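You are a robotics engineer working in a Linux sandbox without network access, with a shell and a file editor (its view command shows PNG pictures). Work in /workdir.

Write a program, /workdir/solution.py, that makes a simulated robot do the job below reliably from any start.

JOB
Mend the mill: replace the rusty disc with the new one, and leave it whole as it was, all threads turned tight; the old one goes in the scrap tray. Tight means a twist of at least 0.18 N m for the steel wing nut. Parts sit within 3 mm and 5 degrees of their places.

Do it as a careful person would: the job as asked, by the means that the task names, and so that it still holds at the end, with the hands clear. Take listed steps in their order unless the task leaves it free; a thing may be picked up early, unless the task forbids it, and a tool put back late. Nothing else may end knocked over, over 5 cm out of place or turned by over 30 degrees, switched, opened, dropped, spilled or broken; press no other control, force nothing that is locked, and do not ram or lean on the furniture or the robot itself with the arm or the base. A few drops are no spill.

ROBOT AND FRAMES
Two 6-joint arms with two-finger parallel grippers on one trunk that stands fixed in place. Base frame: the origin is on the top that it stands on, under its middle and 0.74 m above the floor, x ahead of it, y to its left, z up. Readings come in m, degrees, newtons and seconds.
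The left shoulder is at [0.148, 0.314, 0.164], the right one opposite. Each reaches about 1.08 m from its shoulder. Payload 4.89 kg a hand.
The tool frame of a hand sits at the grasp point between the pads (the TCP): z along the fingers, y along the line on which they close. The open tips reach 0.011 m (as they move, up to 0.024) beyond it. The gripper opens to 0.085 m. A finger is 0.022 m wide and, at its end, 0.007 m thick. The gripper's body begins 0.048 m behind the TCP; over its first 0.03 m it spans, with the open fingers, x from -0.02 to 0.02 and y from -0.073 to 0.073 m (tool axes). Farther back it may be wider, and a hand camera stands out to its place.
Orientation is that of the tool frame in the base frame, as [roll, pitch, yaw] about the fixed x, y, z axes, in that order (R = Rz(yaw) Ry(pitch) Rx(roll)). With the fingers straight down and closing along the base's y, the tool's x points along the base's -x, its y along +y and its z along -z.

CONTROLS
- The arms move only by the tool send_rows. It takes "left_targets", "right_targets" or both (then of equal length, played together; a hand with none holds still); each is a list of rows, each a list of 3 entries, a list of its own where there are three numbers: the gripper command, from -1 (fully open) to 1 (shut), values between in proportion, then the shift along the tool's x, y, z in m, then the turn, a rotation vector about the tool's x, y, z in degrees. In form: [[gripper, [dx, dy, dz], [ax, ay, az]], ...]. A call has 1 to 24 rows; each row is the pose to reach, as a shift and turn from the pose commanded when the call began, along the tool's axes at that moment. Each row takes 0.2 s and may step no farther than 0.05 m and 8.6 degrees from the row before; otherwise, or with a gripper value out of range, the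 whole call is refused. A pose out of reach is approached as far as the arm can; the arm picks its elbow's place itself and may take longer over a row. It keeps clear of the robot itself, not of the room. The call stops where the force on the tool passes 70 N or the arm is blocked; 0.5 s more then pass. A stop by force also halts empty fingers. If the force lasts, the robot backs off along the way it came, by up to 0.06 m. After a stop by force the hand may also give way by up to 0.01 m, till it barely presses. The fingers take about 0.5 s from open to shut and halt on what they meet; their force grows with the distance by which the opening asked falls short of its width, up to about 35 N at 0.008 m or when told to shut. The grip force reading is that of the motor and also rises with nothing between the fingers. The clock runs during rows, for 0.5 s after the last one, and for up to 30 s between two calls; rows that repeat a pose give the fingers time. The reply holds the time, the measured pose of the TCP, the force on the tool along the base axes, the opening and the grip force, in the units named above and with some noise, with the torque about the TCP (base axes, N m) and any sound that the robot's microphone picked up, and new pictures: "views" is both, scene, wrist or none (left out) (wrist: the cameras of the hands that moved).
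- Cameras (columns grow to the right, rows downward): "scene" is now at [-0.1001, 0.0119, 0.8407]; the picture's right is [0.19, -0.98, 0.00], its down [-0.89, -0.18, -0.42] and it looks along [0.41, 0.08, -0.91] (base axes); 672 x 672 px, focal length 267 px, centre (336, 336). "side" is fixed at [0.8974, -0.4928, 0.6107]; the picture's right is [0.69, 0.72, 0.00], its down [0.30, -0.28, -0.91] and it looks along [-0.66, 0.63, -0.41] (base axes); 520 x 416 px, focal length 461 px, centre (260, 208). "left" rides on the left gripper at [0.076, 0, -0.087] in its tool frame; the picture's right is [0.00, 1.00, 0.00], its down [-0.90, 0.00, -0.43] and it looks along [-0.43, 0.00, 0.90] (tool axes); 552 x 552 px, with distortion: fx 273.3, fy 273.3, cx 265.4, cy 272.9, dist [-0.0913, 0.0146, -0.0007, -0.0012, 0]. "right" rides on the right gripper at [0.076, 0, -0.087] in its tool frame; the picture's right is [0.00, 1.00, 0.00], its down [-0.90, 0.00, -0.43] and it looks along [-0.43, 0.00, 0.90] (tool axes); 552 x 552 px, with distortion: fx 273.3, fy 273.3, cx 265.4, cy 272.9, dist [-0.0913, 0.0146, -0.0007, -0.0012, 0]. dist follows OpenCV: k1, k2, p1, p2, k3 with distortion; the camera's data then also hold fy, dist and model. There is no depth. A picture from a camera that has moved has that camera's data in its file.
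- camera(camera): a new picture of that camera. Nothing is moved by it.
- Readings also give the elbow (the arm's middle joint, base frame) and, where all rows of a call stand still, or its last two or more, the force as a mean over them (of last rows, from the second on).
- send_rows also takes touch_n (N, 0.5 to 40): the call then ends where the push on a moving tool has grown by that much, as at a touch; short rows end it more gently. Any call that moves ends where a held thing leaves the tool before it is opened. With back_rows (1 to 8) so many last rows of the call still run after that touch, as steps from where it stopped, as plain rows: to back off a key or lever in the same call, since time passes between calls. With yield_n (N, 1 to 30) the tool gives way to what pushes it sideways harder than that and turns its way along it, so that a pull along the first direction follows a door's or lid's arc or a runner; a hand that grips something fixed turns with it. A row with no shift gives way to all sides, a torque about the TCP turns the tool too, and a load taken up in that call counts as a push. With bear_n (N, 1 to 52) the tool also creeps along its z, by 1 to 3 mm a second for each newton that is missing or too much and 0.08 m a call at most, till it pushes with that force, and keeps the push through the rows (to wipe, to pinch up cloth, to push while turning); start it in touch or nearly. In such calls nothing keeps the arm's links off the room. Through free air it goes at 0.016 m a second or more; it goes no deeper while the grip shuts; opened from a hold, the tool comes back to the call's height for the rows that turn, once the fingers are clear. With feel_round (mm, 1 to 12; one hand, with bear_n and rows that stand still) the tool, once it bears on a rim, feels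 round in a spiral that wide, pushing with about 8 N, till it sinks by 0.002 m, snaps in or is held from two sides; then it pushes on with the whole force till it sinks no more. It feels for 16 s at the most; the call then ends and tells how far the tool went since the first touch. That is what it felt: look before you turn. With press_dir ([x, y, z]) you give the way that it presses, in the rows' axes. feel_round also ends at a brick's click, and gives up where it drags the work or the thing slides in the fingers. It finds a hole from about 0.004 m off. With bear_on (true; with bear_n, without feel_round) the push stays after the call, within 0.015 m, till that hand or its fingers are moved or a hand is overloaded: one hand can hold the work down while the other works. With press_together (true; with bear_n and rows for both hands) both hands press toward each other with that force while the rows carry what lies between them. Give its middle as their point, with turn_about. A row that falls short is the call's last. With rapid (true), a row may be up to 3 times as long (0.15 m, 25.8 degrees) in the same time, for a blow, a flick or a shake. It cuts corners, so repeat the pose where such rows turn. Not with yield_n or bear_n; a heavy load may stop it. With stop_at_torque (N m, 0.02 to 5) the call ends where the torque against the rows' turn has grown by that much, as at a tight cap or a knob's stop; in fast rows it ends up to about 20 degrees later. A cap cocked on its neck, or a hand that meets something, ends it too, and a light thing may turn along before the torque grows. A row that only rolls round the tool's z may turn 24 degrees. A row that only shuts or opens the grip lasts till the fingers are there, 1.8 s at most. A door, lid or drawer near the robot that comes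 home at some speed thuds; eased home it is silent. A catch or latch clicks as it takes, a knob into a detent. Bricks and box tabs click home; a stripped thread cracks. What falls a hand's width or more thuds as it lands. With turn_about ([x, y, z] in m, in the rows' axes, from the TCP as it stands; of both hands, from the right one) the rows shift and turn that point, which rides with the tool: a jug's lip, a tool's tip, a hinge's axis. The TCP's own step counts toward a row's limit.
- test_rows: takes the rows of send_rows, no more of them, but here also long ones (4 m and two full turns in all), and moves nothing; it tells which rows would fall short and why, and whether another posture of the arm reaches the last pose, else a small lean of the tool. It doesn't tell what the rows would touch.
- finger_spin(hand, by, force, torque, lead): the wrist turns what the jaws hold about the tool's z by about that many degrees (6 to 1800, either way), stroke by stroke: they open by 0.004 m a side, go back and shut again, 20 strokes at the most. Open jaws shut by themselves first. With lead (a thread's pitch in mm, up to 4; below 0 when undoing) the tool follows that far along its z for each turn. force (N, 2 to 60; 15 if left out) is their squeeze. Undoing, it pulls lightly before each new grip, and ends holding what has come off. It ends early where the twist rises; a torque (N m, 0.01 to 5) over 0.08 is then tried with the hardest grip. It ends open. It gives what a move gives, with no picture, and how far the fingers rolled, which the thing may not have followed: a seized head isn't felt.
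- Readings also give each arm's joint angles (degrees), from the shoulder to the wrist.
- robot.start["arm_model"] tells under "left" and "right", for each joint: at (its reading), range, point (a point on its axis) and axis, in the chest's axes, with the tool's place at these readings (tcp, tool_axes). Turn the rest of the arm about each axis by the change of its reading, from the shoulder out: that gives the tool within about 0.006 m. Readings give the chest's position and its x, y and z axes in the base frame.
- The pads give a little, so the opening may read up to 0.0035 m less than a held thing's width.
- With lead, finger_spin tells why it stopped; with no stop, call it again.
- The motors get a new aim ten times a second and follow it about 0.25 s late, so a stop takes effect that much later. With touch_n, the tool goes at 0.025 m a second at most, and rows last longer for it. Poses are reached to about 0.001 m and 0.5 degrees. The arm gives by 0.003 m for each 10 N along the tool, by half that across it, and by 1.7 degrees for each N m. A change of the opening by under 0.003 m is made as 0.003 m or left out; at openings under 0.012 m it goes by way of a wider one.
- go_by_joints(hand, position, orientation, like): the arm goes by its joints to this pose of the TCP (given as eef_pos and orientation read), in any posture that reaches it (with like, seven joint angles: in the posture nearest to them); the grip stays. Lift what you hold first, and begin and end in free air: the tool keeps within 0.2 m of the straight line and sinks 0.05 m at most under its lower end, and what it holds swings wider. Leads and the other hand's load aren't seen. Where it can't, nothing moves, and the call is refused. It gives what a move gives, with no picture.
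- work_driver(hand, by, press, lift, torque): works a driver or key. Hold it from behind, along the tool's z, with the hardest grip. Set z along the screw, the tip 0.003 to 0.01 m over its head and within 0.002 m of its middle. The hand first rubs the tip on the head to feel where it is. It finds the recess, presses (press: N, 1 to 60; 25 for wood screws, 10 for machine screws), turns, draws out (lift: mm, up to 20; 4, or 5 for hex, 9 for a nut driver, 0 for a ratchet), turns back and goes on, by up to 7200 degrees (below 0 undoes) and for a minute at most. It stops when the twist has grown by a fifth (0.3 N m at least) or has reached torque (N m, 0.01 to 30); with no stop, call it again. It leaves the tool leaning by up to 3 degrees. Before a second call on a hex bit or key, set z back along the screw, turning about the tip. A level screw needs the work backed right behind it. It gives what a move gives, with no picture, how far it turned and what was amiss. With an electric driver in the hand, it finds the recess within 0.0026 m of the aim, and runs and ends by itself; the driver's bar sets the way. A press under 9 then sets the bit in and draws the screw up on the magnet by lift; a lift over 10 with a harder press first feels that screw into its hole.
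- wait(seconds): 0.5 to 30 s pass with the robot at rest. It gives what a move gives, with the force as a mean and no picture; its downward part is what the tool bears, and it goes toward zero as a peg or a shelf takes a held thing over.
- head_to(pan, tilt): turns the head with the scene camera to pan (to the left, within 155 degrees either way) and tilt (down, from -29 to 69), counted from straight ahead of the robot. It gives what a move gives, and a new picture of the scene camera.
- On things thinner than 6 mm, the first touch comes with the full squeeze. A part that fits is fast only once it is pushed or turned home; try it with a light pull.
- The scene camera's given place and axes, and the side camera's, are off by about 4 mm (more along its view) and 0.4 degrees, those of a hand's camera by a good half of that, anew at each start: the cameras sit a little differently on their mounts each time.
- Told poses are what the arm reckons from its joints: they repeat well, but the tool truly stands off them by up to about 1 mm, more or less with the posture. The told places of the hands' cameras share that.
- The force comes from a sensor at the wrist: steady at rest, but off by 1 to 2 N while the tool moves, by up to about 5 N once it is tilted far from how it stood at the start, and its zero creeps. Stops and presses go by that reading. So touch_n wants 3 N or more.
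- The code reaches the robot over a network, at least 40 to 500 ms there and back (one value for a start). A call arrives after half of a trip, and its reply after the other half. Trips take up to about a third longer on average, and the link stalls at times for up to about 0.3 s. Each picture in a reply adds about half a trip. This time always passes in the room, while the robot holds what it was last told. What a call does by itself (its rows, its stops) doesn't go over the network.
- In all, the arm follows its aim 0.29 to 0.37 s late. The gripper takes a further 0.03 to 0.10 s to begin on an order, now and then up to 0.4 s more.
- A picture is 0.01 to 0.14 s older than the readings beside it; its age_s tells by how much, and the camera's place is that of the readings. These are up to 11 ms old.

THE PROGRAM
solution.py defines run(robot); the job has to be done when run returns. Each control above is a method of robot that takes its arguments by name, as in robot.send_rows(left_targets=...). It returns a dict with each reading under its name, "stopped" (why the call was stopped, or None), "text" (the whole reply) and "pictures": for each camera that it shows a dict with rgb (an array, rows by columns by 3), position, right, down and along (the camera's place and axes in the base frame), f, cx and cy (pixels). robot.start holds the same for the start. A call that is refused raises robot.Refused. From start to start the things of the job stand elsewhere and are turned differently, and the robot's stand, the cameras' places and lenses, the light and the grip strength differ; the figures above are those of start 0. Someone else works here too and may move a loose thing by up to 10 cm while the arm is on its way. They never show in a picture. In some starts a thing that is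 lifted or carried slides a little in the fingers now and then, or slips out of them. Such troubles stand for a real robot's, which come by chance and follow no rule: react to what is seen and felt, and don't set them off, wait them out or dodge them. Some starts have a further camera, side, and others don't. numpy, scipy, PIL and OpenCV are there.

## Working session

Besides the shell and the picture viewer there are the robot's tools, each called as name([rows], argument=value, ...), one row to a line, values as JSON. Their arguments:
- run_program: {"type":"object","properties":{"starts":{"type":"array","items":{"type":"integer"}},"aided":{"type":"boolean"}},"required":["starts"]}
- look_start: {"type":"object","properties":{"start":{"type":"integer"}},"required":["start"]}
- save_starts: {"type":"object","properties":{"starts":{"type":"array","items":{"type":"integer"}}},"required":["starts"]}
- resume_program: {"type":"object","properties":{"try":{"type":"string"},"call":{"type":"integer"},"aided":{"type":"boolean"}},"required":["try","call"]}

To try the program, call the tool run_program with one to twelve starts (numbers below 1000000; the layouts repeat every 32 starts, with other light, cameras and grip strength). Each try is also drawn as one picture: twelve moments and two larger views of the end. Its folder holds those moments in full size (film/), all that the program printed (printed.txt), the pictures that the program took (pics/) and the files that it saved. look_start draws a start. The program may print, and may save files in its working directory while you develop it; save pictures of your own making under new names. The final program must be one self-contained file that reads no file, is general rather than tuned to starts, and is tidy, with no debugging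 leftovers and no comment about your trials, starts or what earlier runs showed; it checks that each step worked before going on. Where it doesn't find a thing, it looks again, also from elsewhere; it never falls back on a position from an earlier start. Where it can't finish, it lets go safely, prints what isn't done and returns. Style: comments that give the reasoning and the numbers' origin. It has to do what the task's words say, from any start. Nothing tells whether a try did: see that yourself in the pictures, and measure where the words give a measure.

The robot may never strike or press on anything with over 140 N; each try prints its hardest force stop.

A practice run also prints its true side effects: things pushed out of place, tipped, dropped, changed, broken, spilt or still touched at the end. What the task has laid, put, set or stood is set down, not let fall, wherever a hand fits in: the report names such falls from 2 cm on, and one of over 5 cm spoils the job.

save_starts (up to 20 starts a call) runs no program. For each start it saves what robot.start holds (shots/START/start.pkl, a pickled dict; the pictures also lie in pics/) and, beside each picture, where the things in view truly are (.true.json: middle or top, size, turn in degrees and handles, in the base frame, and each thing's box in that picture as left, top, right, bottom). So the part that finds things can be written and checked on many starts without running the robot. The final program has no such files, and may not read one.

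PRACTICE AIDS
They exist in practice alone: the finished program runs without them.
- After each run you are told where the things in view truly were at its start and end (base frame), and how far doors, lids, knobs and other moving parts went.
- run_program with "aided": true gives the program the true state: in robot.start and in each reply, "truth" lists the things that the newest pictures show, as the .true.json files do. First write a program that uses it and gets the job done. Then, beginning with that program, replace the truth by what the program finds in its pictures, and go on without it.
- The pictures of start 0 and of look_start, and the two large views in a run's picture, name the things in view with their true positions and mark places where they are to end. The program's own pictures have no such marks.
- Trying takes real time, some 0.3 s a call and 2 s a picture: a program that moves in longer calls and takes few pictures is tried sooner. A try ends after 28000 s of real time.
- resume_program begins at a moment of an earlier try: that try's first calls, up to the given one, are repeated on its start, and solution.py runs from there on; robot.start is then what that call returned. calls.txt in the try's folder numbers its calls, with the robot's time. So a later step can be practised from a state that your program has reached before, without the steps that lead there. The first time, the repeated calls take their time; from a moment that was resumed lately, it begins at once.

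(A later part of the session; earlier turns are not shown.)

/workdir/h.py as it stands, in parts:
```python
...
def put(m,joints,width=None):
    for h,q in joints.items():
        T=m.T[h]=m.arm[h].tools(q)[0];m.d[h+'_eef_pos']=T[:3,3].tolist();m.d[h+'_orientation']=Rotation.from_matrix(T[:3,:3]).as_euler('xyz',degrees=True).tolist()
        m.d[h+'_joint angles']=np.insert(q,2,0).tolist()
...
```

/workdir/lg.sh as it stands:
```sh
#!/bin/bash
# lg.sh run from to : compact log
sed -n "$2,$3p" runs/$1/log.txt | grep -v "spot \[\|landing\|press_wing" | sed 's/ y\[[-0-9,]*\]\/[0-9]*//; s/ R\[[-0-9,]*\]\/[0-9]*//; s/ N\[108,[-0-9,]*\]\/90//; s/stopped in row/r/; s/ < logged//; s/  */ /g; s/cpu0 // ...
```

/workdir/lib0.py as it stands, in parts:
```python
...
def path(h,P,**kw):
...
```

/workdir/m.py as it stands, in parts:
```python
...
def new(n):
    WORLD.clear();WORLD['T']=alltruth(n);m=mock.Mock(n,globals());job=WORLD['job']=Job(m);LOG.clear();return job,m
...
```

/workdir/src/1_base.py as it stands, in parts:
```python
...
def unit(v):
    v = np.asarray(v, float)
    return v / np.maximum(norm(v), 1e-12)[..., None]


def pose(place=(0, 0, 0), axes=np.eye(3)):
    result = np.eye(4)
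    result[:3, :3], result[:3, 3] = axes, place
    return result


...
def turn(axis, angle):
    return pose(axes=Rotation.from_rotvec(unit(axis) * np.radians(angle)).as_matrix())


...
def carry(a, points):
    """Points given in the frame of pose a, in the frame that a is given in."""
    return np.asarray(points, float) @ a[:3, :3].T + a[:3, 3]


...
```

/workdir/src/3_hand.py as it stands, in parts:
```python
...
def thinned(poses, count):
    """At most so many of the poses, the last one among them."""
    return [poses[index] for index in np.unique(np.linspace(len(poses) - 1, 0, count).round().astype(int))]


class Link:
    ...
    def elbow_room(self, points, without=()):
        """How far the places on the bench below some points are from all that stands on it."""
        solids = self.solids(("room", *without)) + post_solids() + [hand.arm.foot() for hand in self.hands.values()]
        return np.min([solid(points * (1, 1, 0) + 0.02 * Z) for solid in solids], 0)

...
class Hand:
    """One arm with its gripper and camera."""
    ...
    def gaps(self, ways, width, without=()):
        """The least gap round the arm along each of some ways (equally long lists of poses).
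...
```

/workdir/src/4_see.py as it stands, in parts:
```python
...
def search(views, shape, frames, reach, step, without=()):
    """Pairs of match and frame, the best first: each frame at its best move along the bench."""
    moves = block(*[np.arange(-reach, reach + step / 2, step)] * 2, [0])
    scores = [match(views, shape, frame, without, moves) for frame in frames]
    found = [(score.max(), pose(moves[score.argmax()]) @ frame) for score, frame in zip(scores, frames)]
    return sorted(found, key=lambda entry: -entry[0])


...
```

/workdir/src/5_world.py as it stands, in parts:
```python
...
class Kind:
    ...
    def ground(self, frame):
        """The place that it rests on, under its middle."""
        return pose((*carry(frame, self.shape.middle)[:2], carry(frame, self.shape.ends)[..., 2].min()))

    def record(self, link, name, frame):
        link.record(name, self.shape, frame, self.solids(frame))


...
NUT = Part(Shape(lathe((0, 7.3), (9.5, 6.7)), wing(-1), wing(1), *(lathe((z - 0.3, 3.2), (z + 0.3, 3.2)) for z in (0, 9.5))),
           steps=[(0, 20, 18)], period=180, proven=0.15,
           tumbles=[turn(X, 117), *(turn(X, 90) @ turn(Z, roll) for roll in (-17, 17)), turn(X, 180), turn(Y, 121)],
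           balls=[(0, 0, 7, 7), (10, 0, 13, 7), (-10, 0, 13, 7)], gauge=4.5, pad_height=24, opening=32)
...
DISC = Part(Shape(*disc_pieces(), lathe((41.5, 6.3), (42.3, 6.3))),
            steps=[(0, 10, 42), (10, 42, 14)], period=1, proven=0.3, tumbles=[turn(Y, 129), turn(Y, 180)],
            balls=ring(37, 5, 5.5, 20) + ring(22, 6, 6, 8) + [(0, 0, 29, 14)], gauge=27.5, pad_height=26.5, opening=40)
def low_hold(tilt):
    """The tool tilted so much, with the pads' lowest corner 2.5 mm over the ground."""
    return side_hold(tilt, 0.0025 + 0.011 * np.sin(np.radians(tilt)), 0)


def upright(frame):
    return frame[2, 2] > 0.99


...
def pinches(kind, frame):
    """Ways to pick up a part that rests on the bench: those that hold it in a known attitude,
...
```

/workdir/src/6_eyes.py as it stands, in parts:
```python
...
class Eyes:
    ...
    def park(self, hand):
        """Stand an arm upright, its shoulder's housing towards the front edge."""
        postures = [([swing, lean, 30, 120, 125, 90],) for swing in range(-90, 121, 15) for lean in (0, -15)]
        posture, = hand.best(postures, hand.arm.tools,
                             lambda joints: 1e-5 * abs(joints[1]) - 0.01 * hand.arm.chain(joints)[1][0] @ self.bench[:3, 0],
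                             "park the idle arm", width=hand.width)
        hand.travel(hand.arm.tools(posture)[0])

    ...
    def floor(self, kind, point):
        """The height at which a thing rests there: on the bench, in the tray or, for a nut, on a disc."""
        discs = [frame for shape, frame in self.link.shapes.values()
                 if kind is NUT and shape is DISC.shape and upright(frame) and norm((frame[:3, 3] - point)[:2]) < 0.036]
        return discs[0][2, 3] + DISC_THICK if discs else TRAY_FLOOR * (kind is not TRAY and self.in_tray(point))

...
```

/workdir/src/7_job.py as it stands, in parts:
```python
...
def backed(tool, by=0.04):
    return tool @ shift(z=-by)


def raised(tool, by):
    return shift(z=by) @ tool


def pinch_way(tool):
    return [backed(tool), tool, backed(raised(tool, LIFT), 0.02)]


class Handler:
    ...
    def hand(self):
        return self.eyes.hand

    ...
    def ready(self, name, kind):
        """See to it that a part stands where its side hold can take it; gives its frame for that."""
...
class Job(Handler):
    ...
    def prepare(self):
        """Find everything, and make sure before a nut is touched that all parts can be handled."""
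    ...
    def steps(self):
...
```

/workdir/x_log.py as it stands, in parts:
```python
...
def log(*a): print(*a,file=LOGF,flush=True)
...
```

```bash
cd /workdir; echo == 99; grep -n "FAIL" runs/042_start99/log.txt | head -2 | cut -c1-40; ./lg.sh 042_start99 28 60 230 | head -24; echo == 115; ./lg.sh 042_start115 18 80 250
```

```text
== 99
38:FAIL Slip('a part slipped out of the 
60:FAIL Trouble("the second nut can't be
 #140 268.1 r 10: touch [ -13.4 -238.8 25. ] [-3.5, -1.0, 2.2] 0.004
 let_go [] #142 270.4 w 31.9 N[-6,-139,21]/0 n[66,40,125]/90 n[-7,-239,10]/0
 find first nut <[ -5.9 -239.7 0. ] up1.00 y180> err [ 1.1 -0.7 -0.1] views 1 proof 0.18 #147 277.7
DONE undo_nut #148 277.7 cpu 44 N[-6,-139,21]/0 n[66,40,125]/90 n[-7,-239,10]/0
 on_axis second nut (0,0) views 2 match 0.51 #158 N[-6,-139,21]/0 n[66,40,125]/90 n[-7,-239,10]/0
 best set down the second nut (<[ -21.2 -299.6 0. ] up1.00 y-150>,0,-0.00814) gap 12
 best turn the second nut (-5) gap 2
 clasp ['second nut'] #180 358.6 w 3.5 N[-6,-139,21]/0 n[60,40,125]/90 n[-7,-239,10]/0
 #184 370.3 r 24: the held thing left the tool ['heard: thud'] [ 18.8 -266.2 142.1] [-2.4, -0.3, 1.1] 0.0
FAIL Slip('a part slipped out of the fingers') #185 371.2 check_load < send < send < travel < set_down < take_off < remove_nut < undo_nut N[-6,-139,21]/0 n[49,-337,11]/61 n[-7,-239,10]/0
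FAIL Trouble("the second nut can't be found") #299 558.7 find < find < ready < undo_nut N[-6,-139,21]/0 n[53,-336,7]/90 n[-7,-239,10]/0
== 115
 clasp ['new disc'] #68 133.9 w 26.0 N[24,-117,21]/0 n[66,-10,125]/90 n[66,110,125]/90
 #72 141.1 r 14: the held thing left the tool [ 7.3 -136. 73.5] [0.2, 0.1, -0.5] 0.0
FAIL Slip('a part slipped out of the fingers') #73 142.3 check_load < send < send < travel < set_down < transfer < ready < <lambda> N[7,-134,21]/0 n[66,-10,125]/90 n[66,110,125]/90
 find new disc <[ 7.7 -135.7 0. ] up1.00 y0> err [ 0.7 -1.7 0.1] views 1 proof 0.37 #77 145.5
DONE <lambda> #78 145.5 cpu 38 N[7,-134,21]/0 n[66,-10,125]/90 n[66,110,125]/90
 on_axis first nut (0,0) views 2 match 0.31 #86 N[7,-134,21]/0 n[66,-10,125]/90 n[66,110,125]/90
 best set down the first nut (<[ -4.6 -229.6 0. ] up1.00 y180>,0,-0.0117) gap 12
 best turn the first nut (0) gap 7
 clasp ['first nut'] #107 229.3 w 4.0 N[7,-134,21]/0 n[66,-10,125]/90 n[59,110,125]/91
 #111 241.5 ['heard: thud'] [ 73.6 -205.6 145.4] [-2.6, 0.9, 0.6] 0.0
 #112 242.1 r 1: the held thing left the tool [ 73.4 -205.2 145.7] [-3.3, 0.9, 0.2] 0.0
FAIL Slip('a part slipped out of the fingers') #112 242.1 check_load < send < send < travel < set_down < take_off < remove_nut < undo_nut N[7,-134,21]/0 n[66,-10,125]/90 n[113,-202,6]/117
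 find first nut <[ 105.5 -198.2 10.8] up-0.45 y61> err [ 0.2 -0.4 0.3] views 3 proof 0.50 #124 258.1
 best set down the first nut (<[ 157.9 -166. 10.8] up-0.45 y61>,0,-0.0286) gap 8
 pick first nut <[ 105.5 -198.2 10.8] up-0.45 y61> tilt 30 to axis 147 (0.05,None,0.004)
 clasp ['first nut'] #132 271.7 w 36.0 N[7,-134,21]/0 n[66,-10,125]/90 n[112,-202,6]/116
 #138 283.6 r 15: touch [ 163.2 -168.3 25.6] [-2.4, 0.4, 1.4] 0.036
 let_go [] #140 286.9 w 50.4 N[7,-134,21]/0 n[66,-10,125]/90 n[166,-170,6]/117
 find first nut <[ 157.9 -166. 10.8] up-0.45 y61> err [-0.4 -0.2 0.3] views 1 proof 0.45 #144 291.4
 best set down the first nut (<[ -4.8 -289.6 0. ] up1.00 y15>,10,-0.00986) gap 5
 pick first nut <[ 157.9 -166. 10.8] up-0.45 y61> tilt 65 to axis 52 (0.05,0.0345,0.004)
 clasp ['first nut'] #152 304.1 w 36.0 N[7,-134,21]/0 n[66,-10,125]/90 n[165,-170,7]/114
 DROPPED at [ 62. -229.3 53.2]
FAIL Slip('a part slipped out of the fingers') #158 316.0 check_load < send < travel < set_down < transfer < ready < undo_nut N[7,-134,21]/0 n[66,-10,125]/90 n[20,-226,6]/117
 find first nut <[ 28.9 -229.8 10.8] up-0.45 y-115> err [ 0.9 -0.1 0.3] views 3 proof 0.36 #171 337.1
 best set down the first nut (<[ -19.9 -309.5 0. ] up1.00 y-30>,20,-0.00776) gap 4
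 pick first nut <[ 28.9 -229.8 10.8] up-0.45 y-115> tilt 35 to axis 82 (0.05,0.0345,0.004)
 clasp ['first nut'] #180 355.1 w 36.0 N[7,-134,21]/0 n[66,-10,125]/90 n[21,-226,7]/112
 DROPPED at [ 15.5 -250.7 52.1]
FAIL Slip('a part slipped out of the fingers') #186 364.3 check_load < send < travel < set_down < transfer < ready < undo_nut N[7,-134,21]/0 n[66,-10,125]/90 n[9,-273,6]/117
 find first nut <[ 17. -269.8 10.8] up-0.45 y-68> err [-0.1 -0.1 0.3] views 3 proof 0.42 #199 380.7
 best set down the first nut (<[ -4.6 -229.6 0. ] up1.00 y-15>,10,-0.0117) gap 5
 pick first nut <[ 17. -269.8 10.8] up-0.45 y-68> tilt 65 to axis 52 (0.05,0.0345,0.004)
 clasp ['first nut'] #209 400.2 w 36.0 N[7,-134,21]/0 n[66,-10,125]/90 n[9,-273,7]/114
 #213 407.1 r 9: the held thing left the tool [ -9.5 -288.2 48.9] [-4.3, 1.6, 2.5] 0.0
FAIL Slip('a part slipped out of the fingers') #214 408.2 check_load < send < send < travel < set_down < transfer < ready < undo_nut N[7,-134,21]/0 n[66,-10,125]/90 n[43,-283,7]/90
 find first nut <[ 33.5 -281.3 7.3] up0.00 y77> err [ 0.1 -0.6 0.3] views 3 proof 0.29 #227 429.4
 best set down the first nut (<[ 158.7 -217.3 7.3] up0.00 y136>,0,-0.0243) gap 8
 pick first nut <[ 33.5 -281.3 7.3] up0.00 y77> tilt 30 to axis 90 (0.05,None,0.004)
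 clasp ['first nut'] #235 441.7 w 18.0 N[7,-134,21]/0 n[66,-10,125]/90 n[46,-284,8]/87
 #236 443.0 r 2: passed its limit at 70 N (the readings are from after the stop) [ 45.4 -277.8 31.3] [0.1, 1.7, 4.9] 0.0092
FAIL Trouble('r 2 (right hand): the force on the tool passed its limit at 70 N (the readings are from after the stop); the commanded pose is now the measured one') #236 443.0 send < send < line < move < pick_up < pick_up < transfer < ready < undo_nut
GAVE UP undo_nut #236 443.0 cpu 71 N[7,-134,21]/0 n[66,-10,125]/90 n[50,-282,7]/90
 #237 445.6 r 2: touch [ 45.4 -278.2 30.8] [0.7, 0.2, -2.0] 0.0088
 let_go [] #239 448.6 w 21.2 N[7,-134,21]/0 n[66,-10,125]/90 n[50,-282,7]/90
```

```bash
cd /workdir; echo == 118; n=$(grep -n "passed its limit" runs/042_start118/log.txt | head -1 | cut -d: -f1); ./lg.sh 042_start118 $((n-28)) $((n+3)) 220 | sed 's/ n\[66,60,125\]\/90//'; echo == 112;  n=$(grep -n "can't be found" runs/042_start112/log.txt | head -1 | cut -d: -f1); ./lg.sh 042_start112 $((n-42)) $((n)) 220 | sed 's/ n\[66,160,125\]\/90//' | tail -14; echo == 110; n=$(grep -n "no room to get" runs/042_start110/log.txt | head -1 | cut -d: -f1); ./lg.sh 042_start110 $((n-26)) $((n+50)) 200 | sed 's/ N\[.*//' | grep -v DONE | head -36
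```

```text
== 118
 run_down ['first nut', 0] -> (5.45,25) #330 718.9 cpu1
 best tighten the first nut (5,10,-6.5,((17.5,5,-45),(10,10.5,-25),(0,12.5,9),(-6.3,10.8,39))) gap 10
 #338 728.9 r 3: touch [ 53.7 77.4 159.1] [0.0, 0.0, -0.3] 0.0
 press True 6@-38/5N 1@-20/2N 6@-15/5N 11@-14/9N 18@-12/15N 20@-7/16N 22@-3/18N 24@-0/20N 26@3/21N 29@5/23N 30@6/24N 30@7/24N
 poke ['first nut'] #352 751.8 cpu0
 tighten ['first nut'] #352 751.8 cpu1
 on_axis first nut (0,170) views 2 match 0.40 #362 n[-18,-300,10]/0
DONE fit_nut #362 763.0 cpu 65 n[-18,-300,10]/0
 find second nut <[ -19.1 -300.3 0. ] up1.00 y-165> err [-1.1 -0.3 -0.1] views 1 proof 0.18 #366 768.2
 pick second nut <[ -19.1 -300.3 0. ] up1.00 y-165> tilt 75 to axis 75 (0.032,0.0045)
 clasp ['second nut'] #372 780.0 w 4.0 n[-18,-300,10]/0
 DROPPED at [ -25.4 -302.4 25.7]
FAIL Slip('a part shifted in the fingers') #374 782.8 check_load < send < line < move < pick_up < pick_up < put_on < fit_nut n[-18,-300,10]/0
 best set down the second nut (<[ -4.8 -140.3 0. ] up1.00 y165>,0,-0.0143) gap 11
 DROPPED at [ -25.3 -302.3 35.4]
 find second nut <[ -17.6 -299.5 0.3] up1.00 y13> err [0.4 0.5 0.1] views 3 proof 0.29 #390 805.1
 pick second nut <[ -17.6 -299.5 0.3] up1.00 y-167> tilt 75 to axis 75 (0.032,0.0045)
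 clasp ['second nut'] #396 816.8 w 4.0 n[-17,-300,10]/0
 DROPPED at [ 14.9 -124.4 127.4]
 #401 827.6 ['heard: thud'] [ 20. -80.9 160.9] [0.9, -0.7, -1.3] 0.0288
FAIL Slip('a part slipped out of the fingers') #402 828.9 check_load < send < travel < put_on < fit_nut n[34,-104,6]/117
 find second nut <[ 39.5 -111.4 10.8] up-0.45 y-145> err [ 0.4 -0.3 0.3] views 3 proof 0.30 #414 844.5
 best set down the second nut (<[ 36.5 -160.9 10.8] up-0.45 y96>,0,-0.0286) gap 7
 pick second nut <[ 39.5 -111.4 10.8] up-0.45 y-145> tilt 0 to axis 117 (0.05,None,0.004)
 #421 855.4 r 1: passed its limit at 70 N (the readings are from after the stop) [ 34. -101.4 24.6] [1.0, -0.6, 0.4] 0.0148
FAIL Trouble('r 1 (right hand): the force on the tool passed its limit at 70 N (the readings are from after the stop); the commanded pose is now the measured one') #421 855.4 send < send < grip < clasp < g < take < pick_
== 112
 clasp ['first nut'] #483 828.0 w 4.0 n[-460,-417,-733]/90 n[-6,-278,10]/0
 #491 849.3 r 10: touch [ 45.5 161.5 133.4] [-0.5, 1.3, -1.5] 0.004
 let_go [] #493 851.8 w 32.0 n[-460,-417,-733]/90 n[60,160,125]/90
 best turn the first nut (15) gap 7
 #522 943.3 r 8: touch [ 54.5 149.1 165.3] [0.6, 1.6, -0.9] 0.034
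 run_down ['first nut', 0] -> (-10.7,25) #523 944.7 cpu0
 best tighten the first nut (0,10,-6.5,((17.5,5,-45),(10,10.5,-25),(0,12.5,9),(-6.3,10.8,39))) gap 10
 #531 954.4 r 4: touch [ 55.1 164.3 161.8] [1.0, 2.7, -1.4] 0.0
 press True 14@11/12N 17@12/13N 20@15/16N 21@16/17N 25@20/20N 27@22/22N 29@23/23N 30@24/24N 31@26/26N
 poke ['first nut'] #542 970.5 cpu0
 tighten ['first nut'] #542 970.5 cpu1
 on_axis first nut (0,160) views 2 match 0.16 #552 n[-460,-417,-733]/90
DONE fit_nut #552 978.7 cpu 127 n[-460,-417,-733]/90
FAIL Trouble("the second nut can't be found") #657 1154.8 find < find < ready < put_on < fit_nut n[-460,-417,-733]/90
== 110
 on_axis rusty disc (0.0005,0) views 2 match 0.56 #199
 find tray <[187.1 145.4 0. ] up1.00 y88> err [ 2.1 -0.6 11. ] views 1 proof 0.43 #203 391.2
 best set down the rusty disc (<[187.1 145.4 4. ] up1.00 y148>,10,0) gap 13
 clasp ['rusty disc'] #210 406.3 w 27.5
 DROPPED at [166.5 57.7 218.5]
 #215 421.8 ['heard: thud'] [168.2 76.3 201.5] [1.2, -1.6, 0.6] 0.053
FAIL Slip('a part slipped out of the fingers') #216 423.2 check_load < send < travel < set_down < take_off < remove_disc < scrap_disc
 find tray <[202.4 196.4 0. ] up1.00 y72> err [-0.6 -0.6 11. ] views 7 proof 0.54 #250 472.4
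 find rusty disc <[97.8 93.6 0. ] up1.00 y-1> err [-0.2 -0.4 0.1] views 3 proof 0.39 #264 492.0
 best set down the rusty disc (<[202.4 196.4 4. ] up1.00 y72>,0,0) gap 23
 pick rusty disc <[97.8 93.6 0. ] up1.00 y-1> tilt 15 to axis 15 (0.05,0.0275,0)
 clasp ['rusty disc'] #272 503.1 w 25.8
 DROPPED at [167. 164.6 99.3]
FAIL Slip('a part slipped out of the fingers') #279 516.9 check_load < send < travel < set_down < transfer < scrap_disc
 find tray <[202.4 196.4 0. ] up1.00 y72> err [ 0.4 -0.6 11. ] views 1 proof 0.44 #284 521.4
 find rusty disc <[171. 168.1 27.8] up-0.99 y33> err [ -0.3 -7.5 -31.1] views 8 proof 0.31 #317 574.0
FAIL NoRoom('there is no room to get at the rusty disc') #317 574.0 best < best < shove < transfer < scrap_disc
 find tray <[202.4 196.4 0. ] up1.00 y72> err [ 0.4 -0.6 11. ] views 1 proof 0.36 #321 578.5
 find rusty disc <[171. 168.1 27.8] up-0.99 y33> err [ -0.3 -7.5 -31.1] views 1 proof 0.46 #325 581.4
FAIL NoRoom('there is no room to get at the rusty disc') #325 581.4 best < best < shove < transfer < scrap_disc
 find tray <[202.3 196.2 0. ] up1.00 y71> err [ 0.3 -0.8 11. ] views 5 proof 0.41 #346 613.2
 find rusty disc <[171. 168.1 27.8] up-0.99 y33> err [ -0.3 -7.5 -31.1] views 1 proof 0.26 #350 618.0
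FAIL NoRoom('there is no room to get at the rusty disc') #350 618.0 best < best < shove < transfer < scrap_disc
 find tray <[202.3 196.2 0. ] up1.00 y71> err [ 0.3 -0.8 11. ] views 1 proof 0.52 #355 621.8
FAIL Trouble("the rusty disc can't be found") #541 909.2 find < find < scrap_disc
 find tray <[202.3 196.2 0. ] up1.00 y71> err [ 0.3 -0.8 11. ] views 1 proof 0.66 #546 920.9
 find rusty disc <[175.3 173.8 46.3] up-1.00 y27> err [ 2.3 0.8 -12.8] views 3 proof 0.18 #560 940.9
 best get at the rusty disc (.,150,20) gap 0
 find tray <[246.3 192.9 0. ] up1.00 y76> err [ 0.3 -0.1 11. ] views 3 proof 0.43 #579 972.6
 find rusty disc <[217.7 164.6 24. ] up-0.95 y56> err [ -2.2 -11.7 -33.2] views 16 proof 0.68 #649 1072.3
 find new disc <[ -13.5 -174.7 0. ] up1.00 y-3> err [-0.5 -0.7 0.1] views 1 proof 0.63 #655 1082.8
 pick new disc <[ -13.5 -174.7 0. ] up1.00 y162> tilt 66 to axis 66 (0.04,0.0275)
 clasp ['new disc'] #663 1096.8 w 25.8
 #671 1120.1 r 24: touch [ 97.8 -99.4 135.4] [-0.9, -1.6, -5.3] 0.0258
```

```bash
cd /workdir; n=$(grep -n -- "-73[0-9]\]\|-[0-9][0-9][0-9]\]/" runs/042_start112/log.txt | head -1 | cut -d: -f1); ./lg.sh 042_start112 $((n-8)) $((n+1)) 220; cat > /tmp/nat.py <<'EOF'
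import re,glob,numpy as np
for f in sorted(glob.glob('/workdir/runs/0[234]*/log.txt')):
    L=open(f).read().split('\n');part='?'
    for i,l in enumerate(L):
        m=re.search(r"clasp \['(.*?)'",l)
        if m: part=m.group(1)
        if 'left the tool' in l and 'FAIL' not in l:
            p=re.search(r'\[ *(-?[\d.]+) +(-?[\d.]+) +(-?[\d.]+) *\]',l)
            nx=next((x for x in L[i+1:i+60] if x.strip().startswith('find '+part)),'')
            q=re.search(r'<\[ *(-?[\d.]+) +(-?[\d.]+) +(-?[\d.]+) *\] (up\S+)',nx)
            via=re.findall(r'< (take_off|put_on|transfer)',L[i+1])
            if p: print(f.split('/')[-2][:12].replace('start',''),part[-4:].strip(),via[:1],[int(float(x)) for x in p.groups()],'->',q and [int(float(x)) for x in q.groups()[:2]],q and q.group(4),q and 'd=%d'%np.hypot(float(p.group(1))-float(q.group(1)),float(p.group(2))-float(q.group(2))))
EOF
python3 /tmp/nat.py
```

```text
 find new disc <[ 2.8 -271.6 0. ] up1.00 y6> err [-0.2 0.4 0.1] views 3 proof 0.58 #322 576.0
 best set down the new disc (<[ -3.8 -140.4 0. ] up1.00 y-75>,0,-0.0168) gap 15
 pick new disc <[ 2.8 -271.6 0. ] up1.00 y6> tilt 45 to axis 45 (0.05,0.0275,0)
 clasp ['new disc'] #330 587.9 w 27.2 N[3,-272,21]/0 n[-34,-221,10]/0 n[-38,-349,6]/117
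 DROPPED at [ -3. -218.1 79.5]
 #335 594.8 ['heard: thud, thud'] [ -6.5 -189.9 81.5] [-0.5, -0.2, 0.0] 0.052
FAIL Slip('a part slipped out of the fingers') #336 596.2 check_load < send < travel < set_down < transfer < ready < put_on < fit_disc N[-5,-220,21]/0 n[-460,-417,-733]/90 n[-38,-349,6]/117
029_8 nut [] [-5, -140, 140] -> None None None
030_1 disc [] [8, -156, 114] -> None None None
030_11 nut [] [9, -200, 149] -> None None None
030_17 nut [] [-31, -308, 41] -> None None None
030_3 nut [] [70, -131, 280] -> None None None
033_13 nut ['take_off'] [59, -213, 182] -> [87, -319] up1.00 d=109
034_1 disc ['put_on'] [-13, -119, 59] -> [-2, -119] up1.00 d=10
034_11 nut ['take_off'] [-12, -300, 61] -> [-4, -300] up1.00 d=7
034_11 nut ['put_on'] [-8, -219, 56] -> [2, -220] up1.00 d=10
034_11 nut ['put_on'] [21, -204, 157] -> [47, -208] up1.00 d=26
034_13 nut ['take_off'] [-12, -219, 60] -> [-4, -216] up1.00 d=8
034_13 nut ['put_on'] [-21, -119, 35] -> [-4, -119] up1.00 d=17
034_3 nut ['put_on'] [65, -202, 202] -> [79, 277] up0.00 d=479
034_8 disc ['transfer'] [363, -251, 186] -> [361, -254] up1.00 d=3
034_8 disc ['transfer'] [271, -183, 348] -> [334, -184] up1.00 d=62
034_8 disc ['transfer'] [333, -184, 90] -> [335, -184] up1.00 d=1
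034_8 nut ['take_off'] [-11, -143, 135] -> [50, -191] up0.00 d=77
034_8 nut ['put_on'] [-1, -198, 122] -> [6, -243] up0.00 d=45
034_8 nut ['transfer'] [-16, -175, 64] -> None None None
038_1 disc ['put_on'] [94, -170, 84] -> [176, -177] up-0.61 d=82
038_1 disc ['transfer'] [141, -209, 81] -> [123, -220] up1.00 d=21
038_1 disc ['put_on'] [127, -185, 98] -> [260, -144] up-0.61 d=139
038_13 disc ['transfer'] [77, -101, 69] -> [127, -79] up1.00 d=54
038_13 disc [] [265, -91, 267] -> [176, -23] up-0.61 d=111
038_13 disc ['transfer'] [225, -26, 45] -> [173, -22] up-0.61 d=52
038_13 disc ['put_on'] [-10, -139, 120] -> [-2, -155] up1.00 d=17
038_3 nut ['transfer'] [73, -195, 54] -> [94, -196] up0.00 d=21
038_3 nut ['take_off'] [30, -236, 139] -> [82, 278] up-0.45 d=517
038_3 nut ['transfer'] [87, 130, 203] -> None None None
038_8 nut [] [-65, -240, 258] -> [594, 159] up-0.45 d=772
042_108 nut ['transfer'] [248, -583, 47] -> [231, -598] up-0.45 d=22
042_108 disc ['put_on'] [-34, -192, 62] -> [-25, -199] up1.00 d=11
042_108 disc ['put_on'] [-17, -193, 93] -> [-23, -205] up1.00 d=13
042_108 nut ['put_on'] [-51, -227, 66] -> [-33, -290] up1.00 d=65
042_108 nut ['put_on'] [11, -137, 94] -> [31, -106] up-0.45 d=36
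042_108 nut ['transfer'] [-16, -193, 51] -> [-9, -188] up0.00 d=9
042_112 disc ['put_on'] [-14, -219, 61] -> [-5, -221] up1.00 d=9
042_115 disc ['transfer'] [7, -136, 73] -> [7, -135] up1.00 d=0
042_115 nut ['take_off'] [73, -205, 145] -> [105, -198] up-0.45 d=32
042_115 nut ['transfer'] [-9, -288, 48] -> [33, -281] up0.00 d=43
042_116 disc ['transfer'] [-4, -127, 75] -> [-3, -143] up1.00 d=15
042_96 nut ['transfer'] [216, 43, 41] -> [193, 51] up-0.45 d=24
042_99 nut ['take_off'] [18, -266, 142] -> [51, -326] up0.00 d=68
```

```bash
cd /workdir; cat > /tmp/hp.py <<'EOF'
import sys; sys.path.insert(0,'/workdir')
import os; os.chdir('/workdir')
from m import *
LOOK[0]=False
_tr=Hand.travel
def travel(s,goal,opening=None):
    if s.load is None: return _tr(s,goal,opening)
    rows=[];old=Hand.send
    def snd(h,p,**o): rows.extend(p);return old(h,p,**o)
    Hand.send=snd
    try: _tr(s,goal,opening)
    finally: Hand.send=old
    P=np.array(rows)[:,:3,3]*1e3
    print('  ',WORLD['job'].held[0],len(P),' '.join('(%d %d %d)'%tuple(p) for p in thinned(P,9)))
Hand.travel=travel
for n in map(int,sys.argv[1:]):
    job,m=new(n);print(n)
    for what,step in job.steps(): step()
EOF
timeout 570 python3 /tmp/hp.py 1 3
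```

```text
1
   new disc 23 (113 -234 69) (106 -221 70) (97 -206 71) (90 -197 73) (75 -182 73) (57 -167 72) (42 -159 72) (18 -148 73) (-6 -141 74)
   first nut 44 (42 68 175) (85 -1 204) (96 -128 207) (83 -209 180) (83 -235 113) (82 -251 71) (46 -239 77) (3 -233 78) (-10 -240 61)
   second nut 29 (16 -79 160) (-11 -114 126) (-26 -145 101) (-35 -177 82) (-40 -217 65) (-39 -249 57) (-35 -269 56) (-30 -286 57) (-25 -300 61)
   rusty disc 30 (69 3 203) (90 38 238) (109 68 244) (132 104 243) (148 130 234) (139 154 217) (124 184 193) (110 210 141) (93 231 84)
   new disc 40 (-15 -143 57) (-5 -187 70) (20 -164 76) (79 -180 98) (138 -164 126) (122 -99 199) (105 -16 297) (85 -4 239) (65 -3 195)
   first nut 43 (-8 -238 61) (7 -228 85) (25 -221 110) (48 -218 144) (68 -219 170) (83 -205 183) (96 -75 225) (72 18 212) (23 82 165)
   second nut 29 (-27 -296 54) (-31 -280 49) (-29 -265 50) (-17 -247 56) (5 -221 69) (18 -184 89) (16 -144 110) (17 -105 138) (23 -71 170)
3
   new disc 28 (319 10 77) (282 -13 88) (224 -44 91) (183 -68 89) (111 -90 82) (63 -114 73) (40 -122 73) (15 -129 75) (-4 -140 75)
   first nut 43 (42 153 186) (82 81 210) (97 -32 211) (90 -150 142) (73 -199 116) (53 -222 101) (21 -230 98) (1 -234 77) (-10 -238 61)
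   second nut 41 (41 49 182) (84 -76 201) (64 -199 183) (36 -228 161) (14 -252 142) (-2 -269 124) (-21 -290 111) (-37 -310 89) (-33 -308 61)
   rusty disc 32 (66 108 197) (69 132 205) (70 152 206) (70 173 206) (70 194 206) (67 207 199) (63 224 182) (48 223 137) (38 190 84)
   new disc 52 (-18 -147 56) (-36 -146 78) (-50 -152 121) (0 -153 155) (18 -90 221) (32 -16 282) (65 54 268) (76 92 216) (65 102 195)
   first nut 40 (-8 -236 59) (7 -230 82) (45 -220 84) (104 -217 70) (141 -180 84) (129 -100 128) (109 11 193) (77 99 204) (23 167 171)
   second nut 44 (-34 -308 64) (-30 -303 104) (-13 -287 117) (0 -272 130) (22 -253 149) (46 -235 170) (78 -170 193) (67 0 213) (29 63 177)
```

```bash
cd /workdir; cat > /tmp/dm.py <<'EOF'
import sys; sys.path.insert(0,'/workdir')
import os; os.chdir('/workdir')
from m import *
n=int(sys.argv[1]);LOOK[0]=False;rng=np.random.default_rng(n)
job,mm=new(n);job.prepare();job.ready('new disc',DISC);link=job.link;e=job.eyes;W=e.hand;O=W.other
what=sys.argv[2];kind=NUT if what[0]=='n' else DISC;name='first nut' if kind is NUT else 'new disc'
rests=[r for r in kind.rests if (upright(r) if what[1]=='s' else -.7<r[2,2]<.5 and (kind is DISC or abs(r[2,1])>.5))]
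e.park(W);parked={W.name:W.joints,O.name:O.joints}
def feas(hand,frame):
    ex,ro=pinches(kind,frame)
    if kind is NUT: ro=ro._replace(holds=[h for h in ro.holds if upright(frame) or abs(h[0][0,1])>.9])
    for c,p in (('#',ex),('+',ro)):
        if (hand.gaps([pinch_way(frame@h) for h,_ in p.holds],p.opening,[name])>.001).any(): return c
    g=kind.ground(frame);top=np.array([*g[:2,3],carry(frame,kind.shape.ends)[...,2].max()*.7])
    room=lambda p:min(link.elbow_room(p,[name]),-link.over_bench(p),.12)
    pushes=[turn(Z,h)[:3,0]*.04 for h in range(0,360,30)];pushes=[p for p in pushes if room(g[:3,3]+p)>min(room(g[:3,3])+.005,.06)]
    T=[turn(Z,a)@low_hold(t)@turn(Z,f) for a in range(0,360,30) for t in (0,20,40,55,70) for f in (0,180)]
    r=''
    st=[(pose(g[:3,3]-(kind.radius+.018)*unit(p))@t,p) for p in pushes for t in T]
    ok=hand.gaps([[backed(s),s] for s,p in st],0)>.001;st=[x for x,o in zip(st,ok) if o]
    if (hand.gaps([[pose(1.3*p)@s,backed(pose(1.3*p)@s)] for s,p in st],0,[name])>.001).any(): r='s'
    st=[pose(top)@t for t in T];ok=hand.gaps([[backed(s),raised(s,.015),s] for s in st],0,[name])>.001;st=[x for x,o in zip(st,ok) if o]
    if (hand.gaps([[pose(p)@s,backed(pose(p)@s)] for s in st for p in pushes],0,[name])>.001).any(): r='b' if r else 'd'
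    return r
sg=np.sign(W.arm.shoulder[1]);x0=e.bench[0,3];sx=-e.bench[0,0]
ys=np.arange(-.56,.31,.025)*-sg
for d in np.arange(.02,.42,.025):
    row=['','']
    for y in ys:
        p=np.array([x0+sx*d,y,0])
        if link.elbow_room(p,[name])<kind.radius*.6: row[0]+=' ';row[1]+=' ';continue
        frame=pose(p+Z*e.floor(kind,p))@rests[rng.integers(len(rests))];kind.record(link,name,frame)
        r=feas(W,frame);row[0]+=r or 'X'
        if r in('#','+'): row[1]+='.';continue
        r2='X'
        for swing in (-90,0,120,200):
            put(mm,{W.name:np.array([swing,0,30,120,125,90.])});link.latest=mm.d
            r2=feas(O,frame) or 'X'
            if r2!='X': break
        put(mm,parked);link.latest=mm.d;row[1]+=r2
    print('%5.2f'%(x0+sx*d),row[0],'|',row[1],flush=True)
EOF
(timeout 570 python3 /tmp/dm.py 1 nl > /tmp/d1.txt 2>&1 &) ; timeout 570 python3 /tmp/dm.py 1 ds > /tmp/d2.txt 2>&1; sleep 20; cat /tmp/d1.txt; echo; cat /tmp/d2.txt
```

```text
-0.07 b+bb++b##+#+###++###bXXXb+bb#+##### | X.XX..b.............+dXXs.##.......
-0.05 b#+b#b++#+b+++++b bXX   dd#+++##### | X..X.X....#.....b b+X   d+.........
-0.02 dXXbXXXXb##+++#+   dd    #b#b+##bb+ | XXXXXXXd+.......   bb    .+.#...bb.
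 0.00 XddX    Xb+++##    d     bb+##+d  + | XXXX    #b.....    +     bb....d  .
 0.03 XdX      Xb#++++   dd    b+b+ds     | XXX      #+.....   +b    d.#.d#    
 0.05 XdX      X##++#b+bb+bX  bb#+b  bdd  | XXX      d.....+.bb.bd  XX..b  bdd 
 0.08 XdX      Xb++#+##+bddXXXd++b  d+++X | XXX      X+.......++#XXXX..d  d...d
 0.10 XdX      X+++##+#+bd#XXXd+Xd  #+X+d | XXX      b........#d.+XXX.XX  ..#.d
 0.13 dddX    Xb#+#+#++#++bXXXbbb+X dddd  | XXXX    bb..........bddXXXX.+ dd#d 
 0.15 dd+bXXXXb+#++##+##+bd    dbXd  d  s | XX.#bbbdb..........+#    XXXb  d  X
 0.18 d#d#b#b++++++####++b      bsdX   dd | X.b.b.+............+      XXbd   Xd
 0.20 d+b##b+##+###++####b      d+XdXXXX# | X.b..+.............b      X.#ddXdX.
 0.23 dbbb+#b+b++###++####      XXXXddXXd | XXb+..+.#...........      XXXdddddd

-0.07 ###################### X########### | ...................... X...........
-0.05 #####################    ########## | .....................    ..........
-0.02 ####    ############      ######  # | ....    ............      ......  .
 0.00 d##      ###########      #####     | X..      ...........      .....    
 0.03 d#X       ##########      ###       | X.X       ..........      ...      
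 0.05 d#        ###########    ###    #   | X.        ...........    ...    .  
 0.08 d#        ############XX###    ###  | X.        ............XX...    ... 
 0.10 d#X       ############XX###   ####  | X.X       ............#X...   .... 
 0.13 d##      ############    ###   ##   | X..      ............    ...   ..  
 0.15 ###bX  X############      ###       | ...##  #............      ...      
 0.18 ###################       ###     # | ...................       ...     .
 0.20 ###################       ####  d## | ...................       ....  #..
 0.23 ####################      dX######  | ....................      d#...... 
 0.25 ####################      XX#d      | ....................      X#.#     
 0.28 #####################    XX         | .....................    X#        
 0.30 #####################               | .....................              
```

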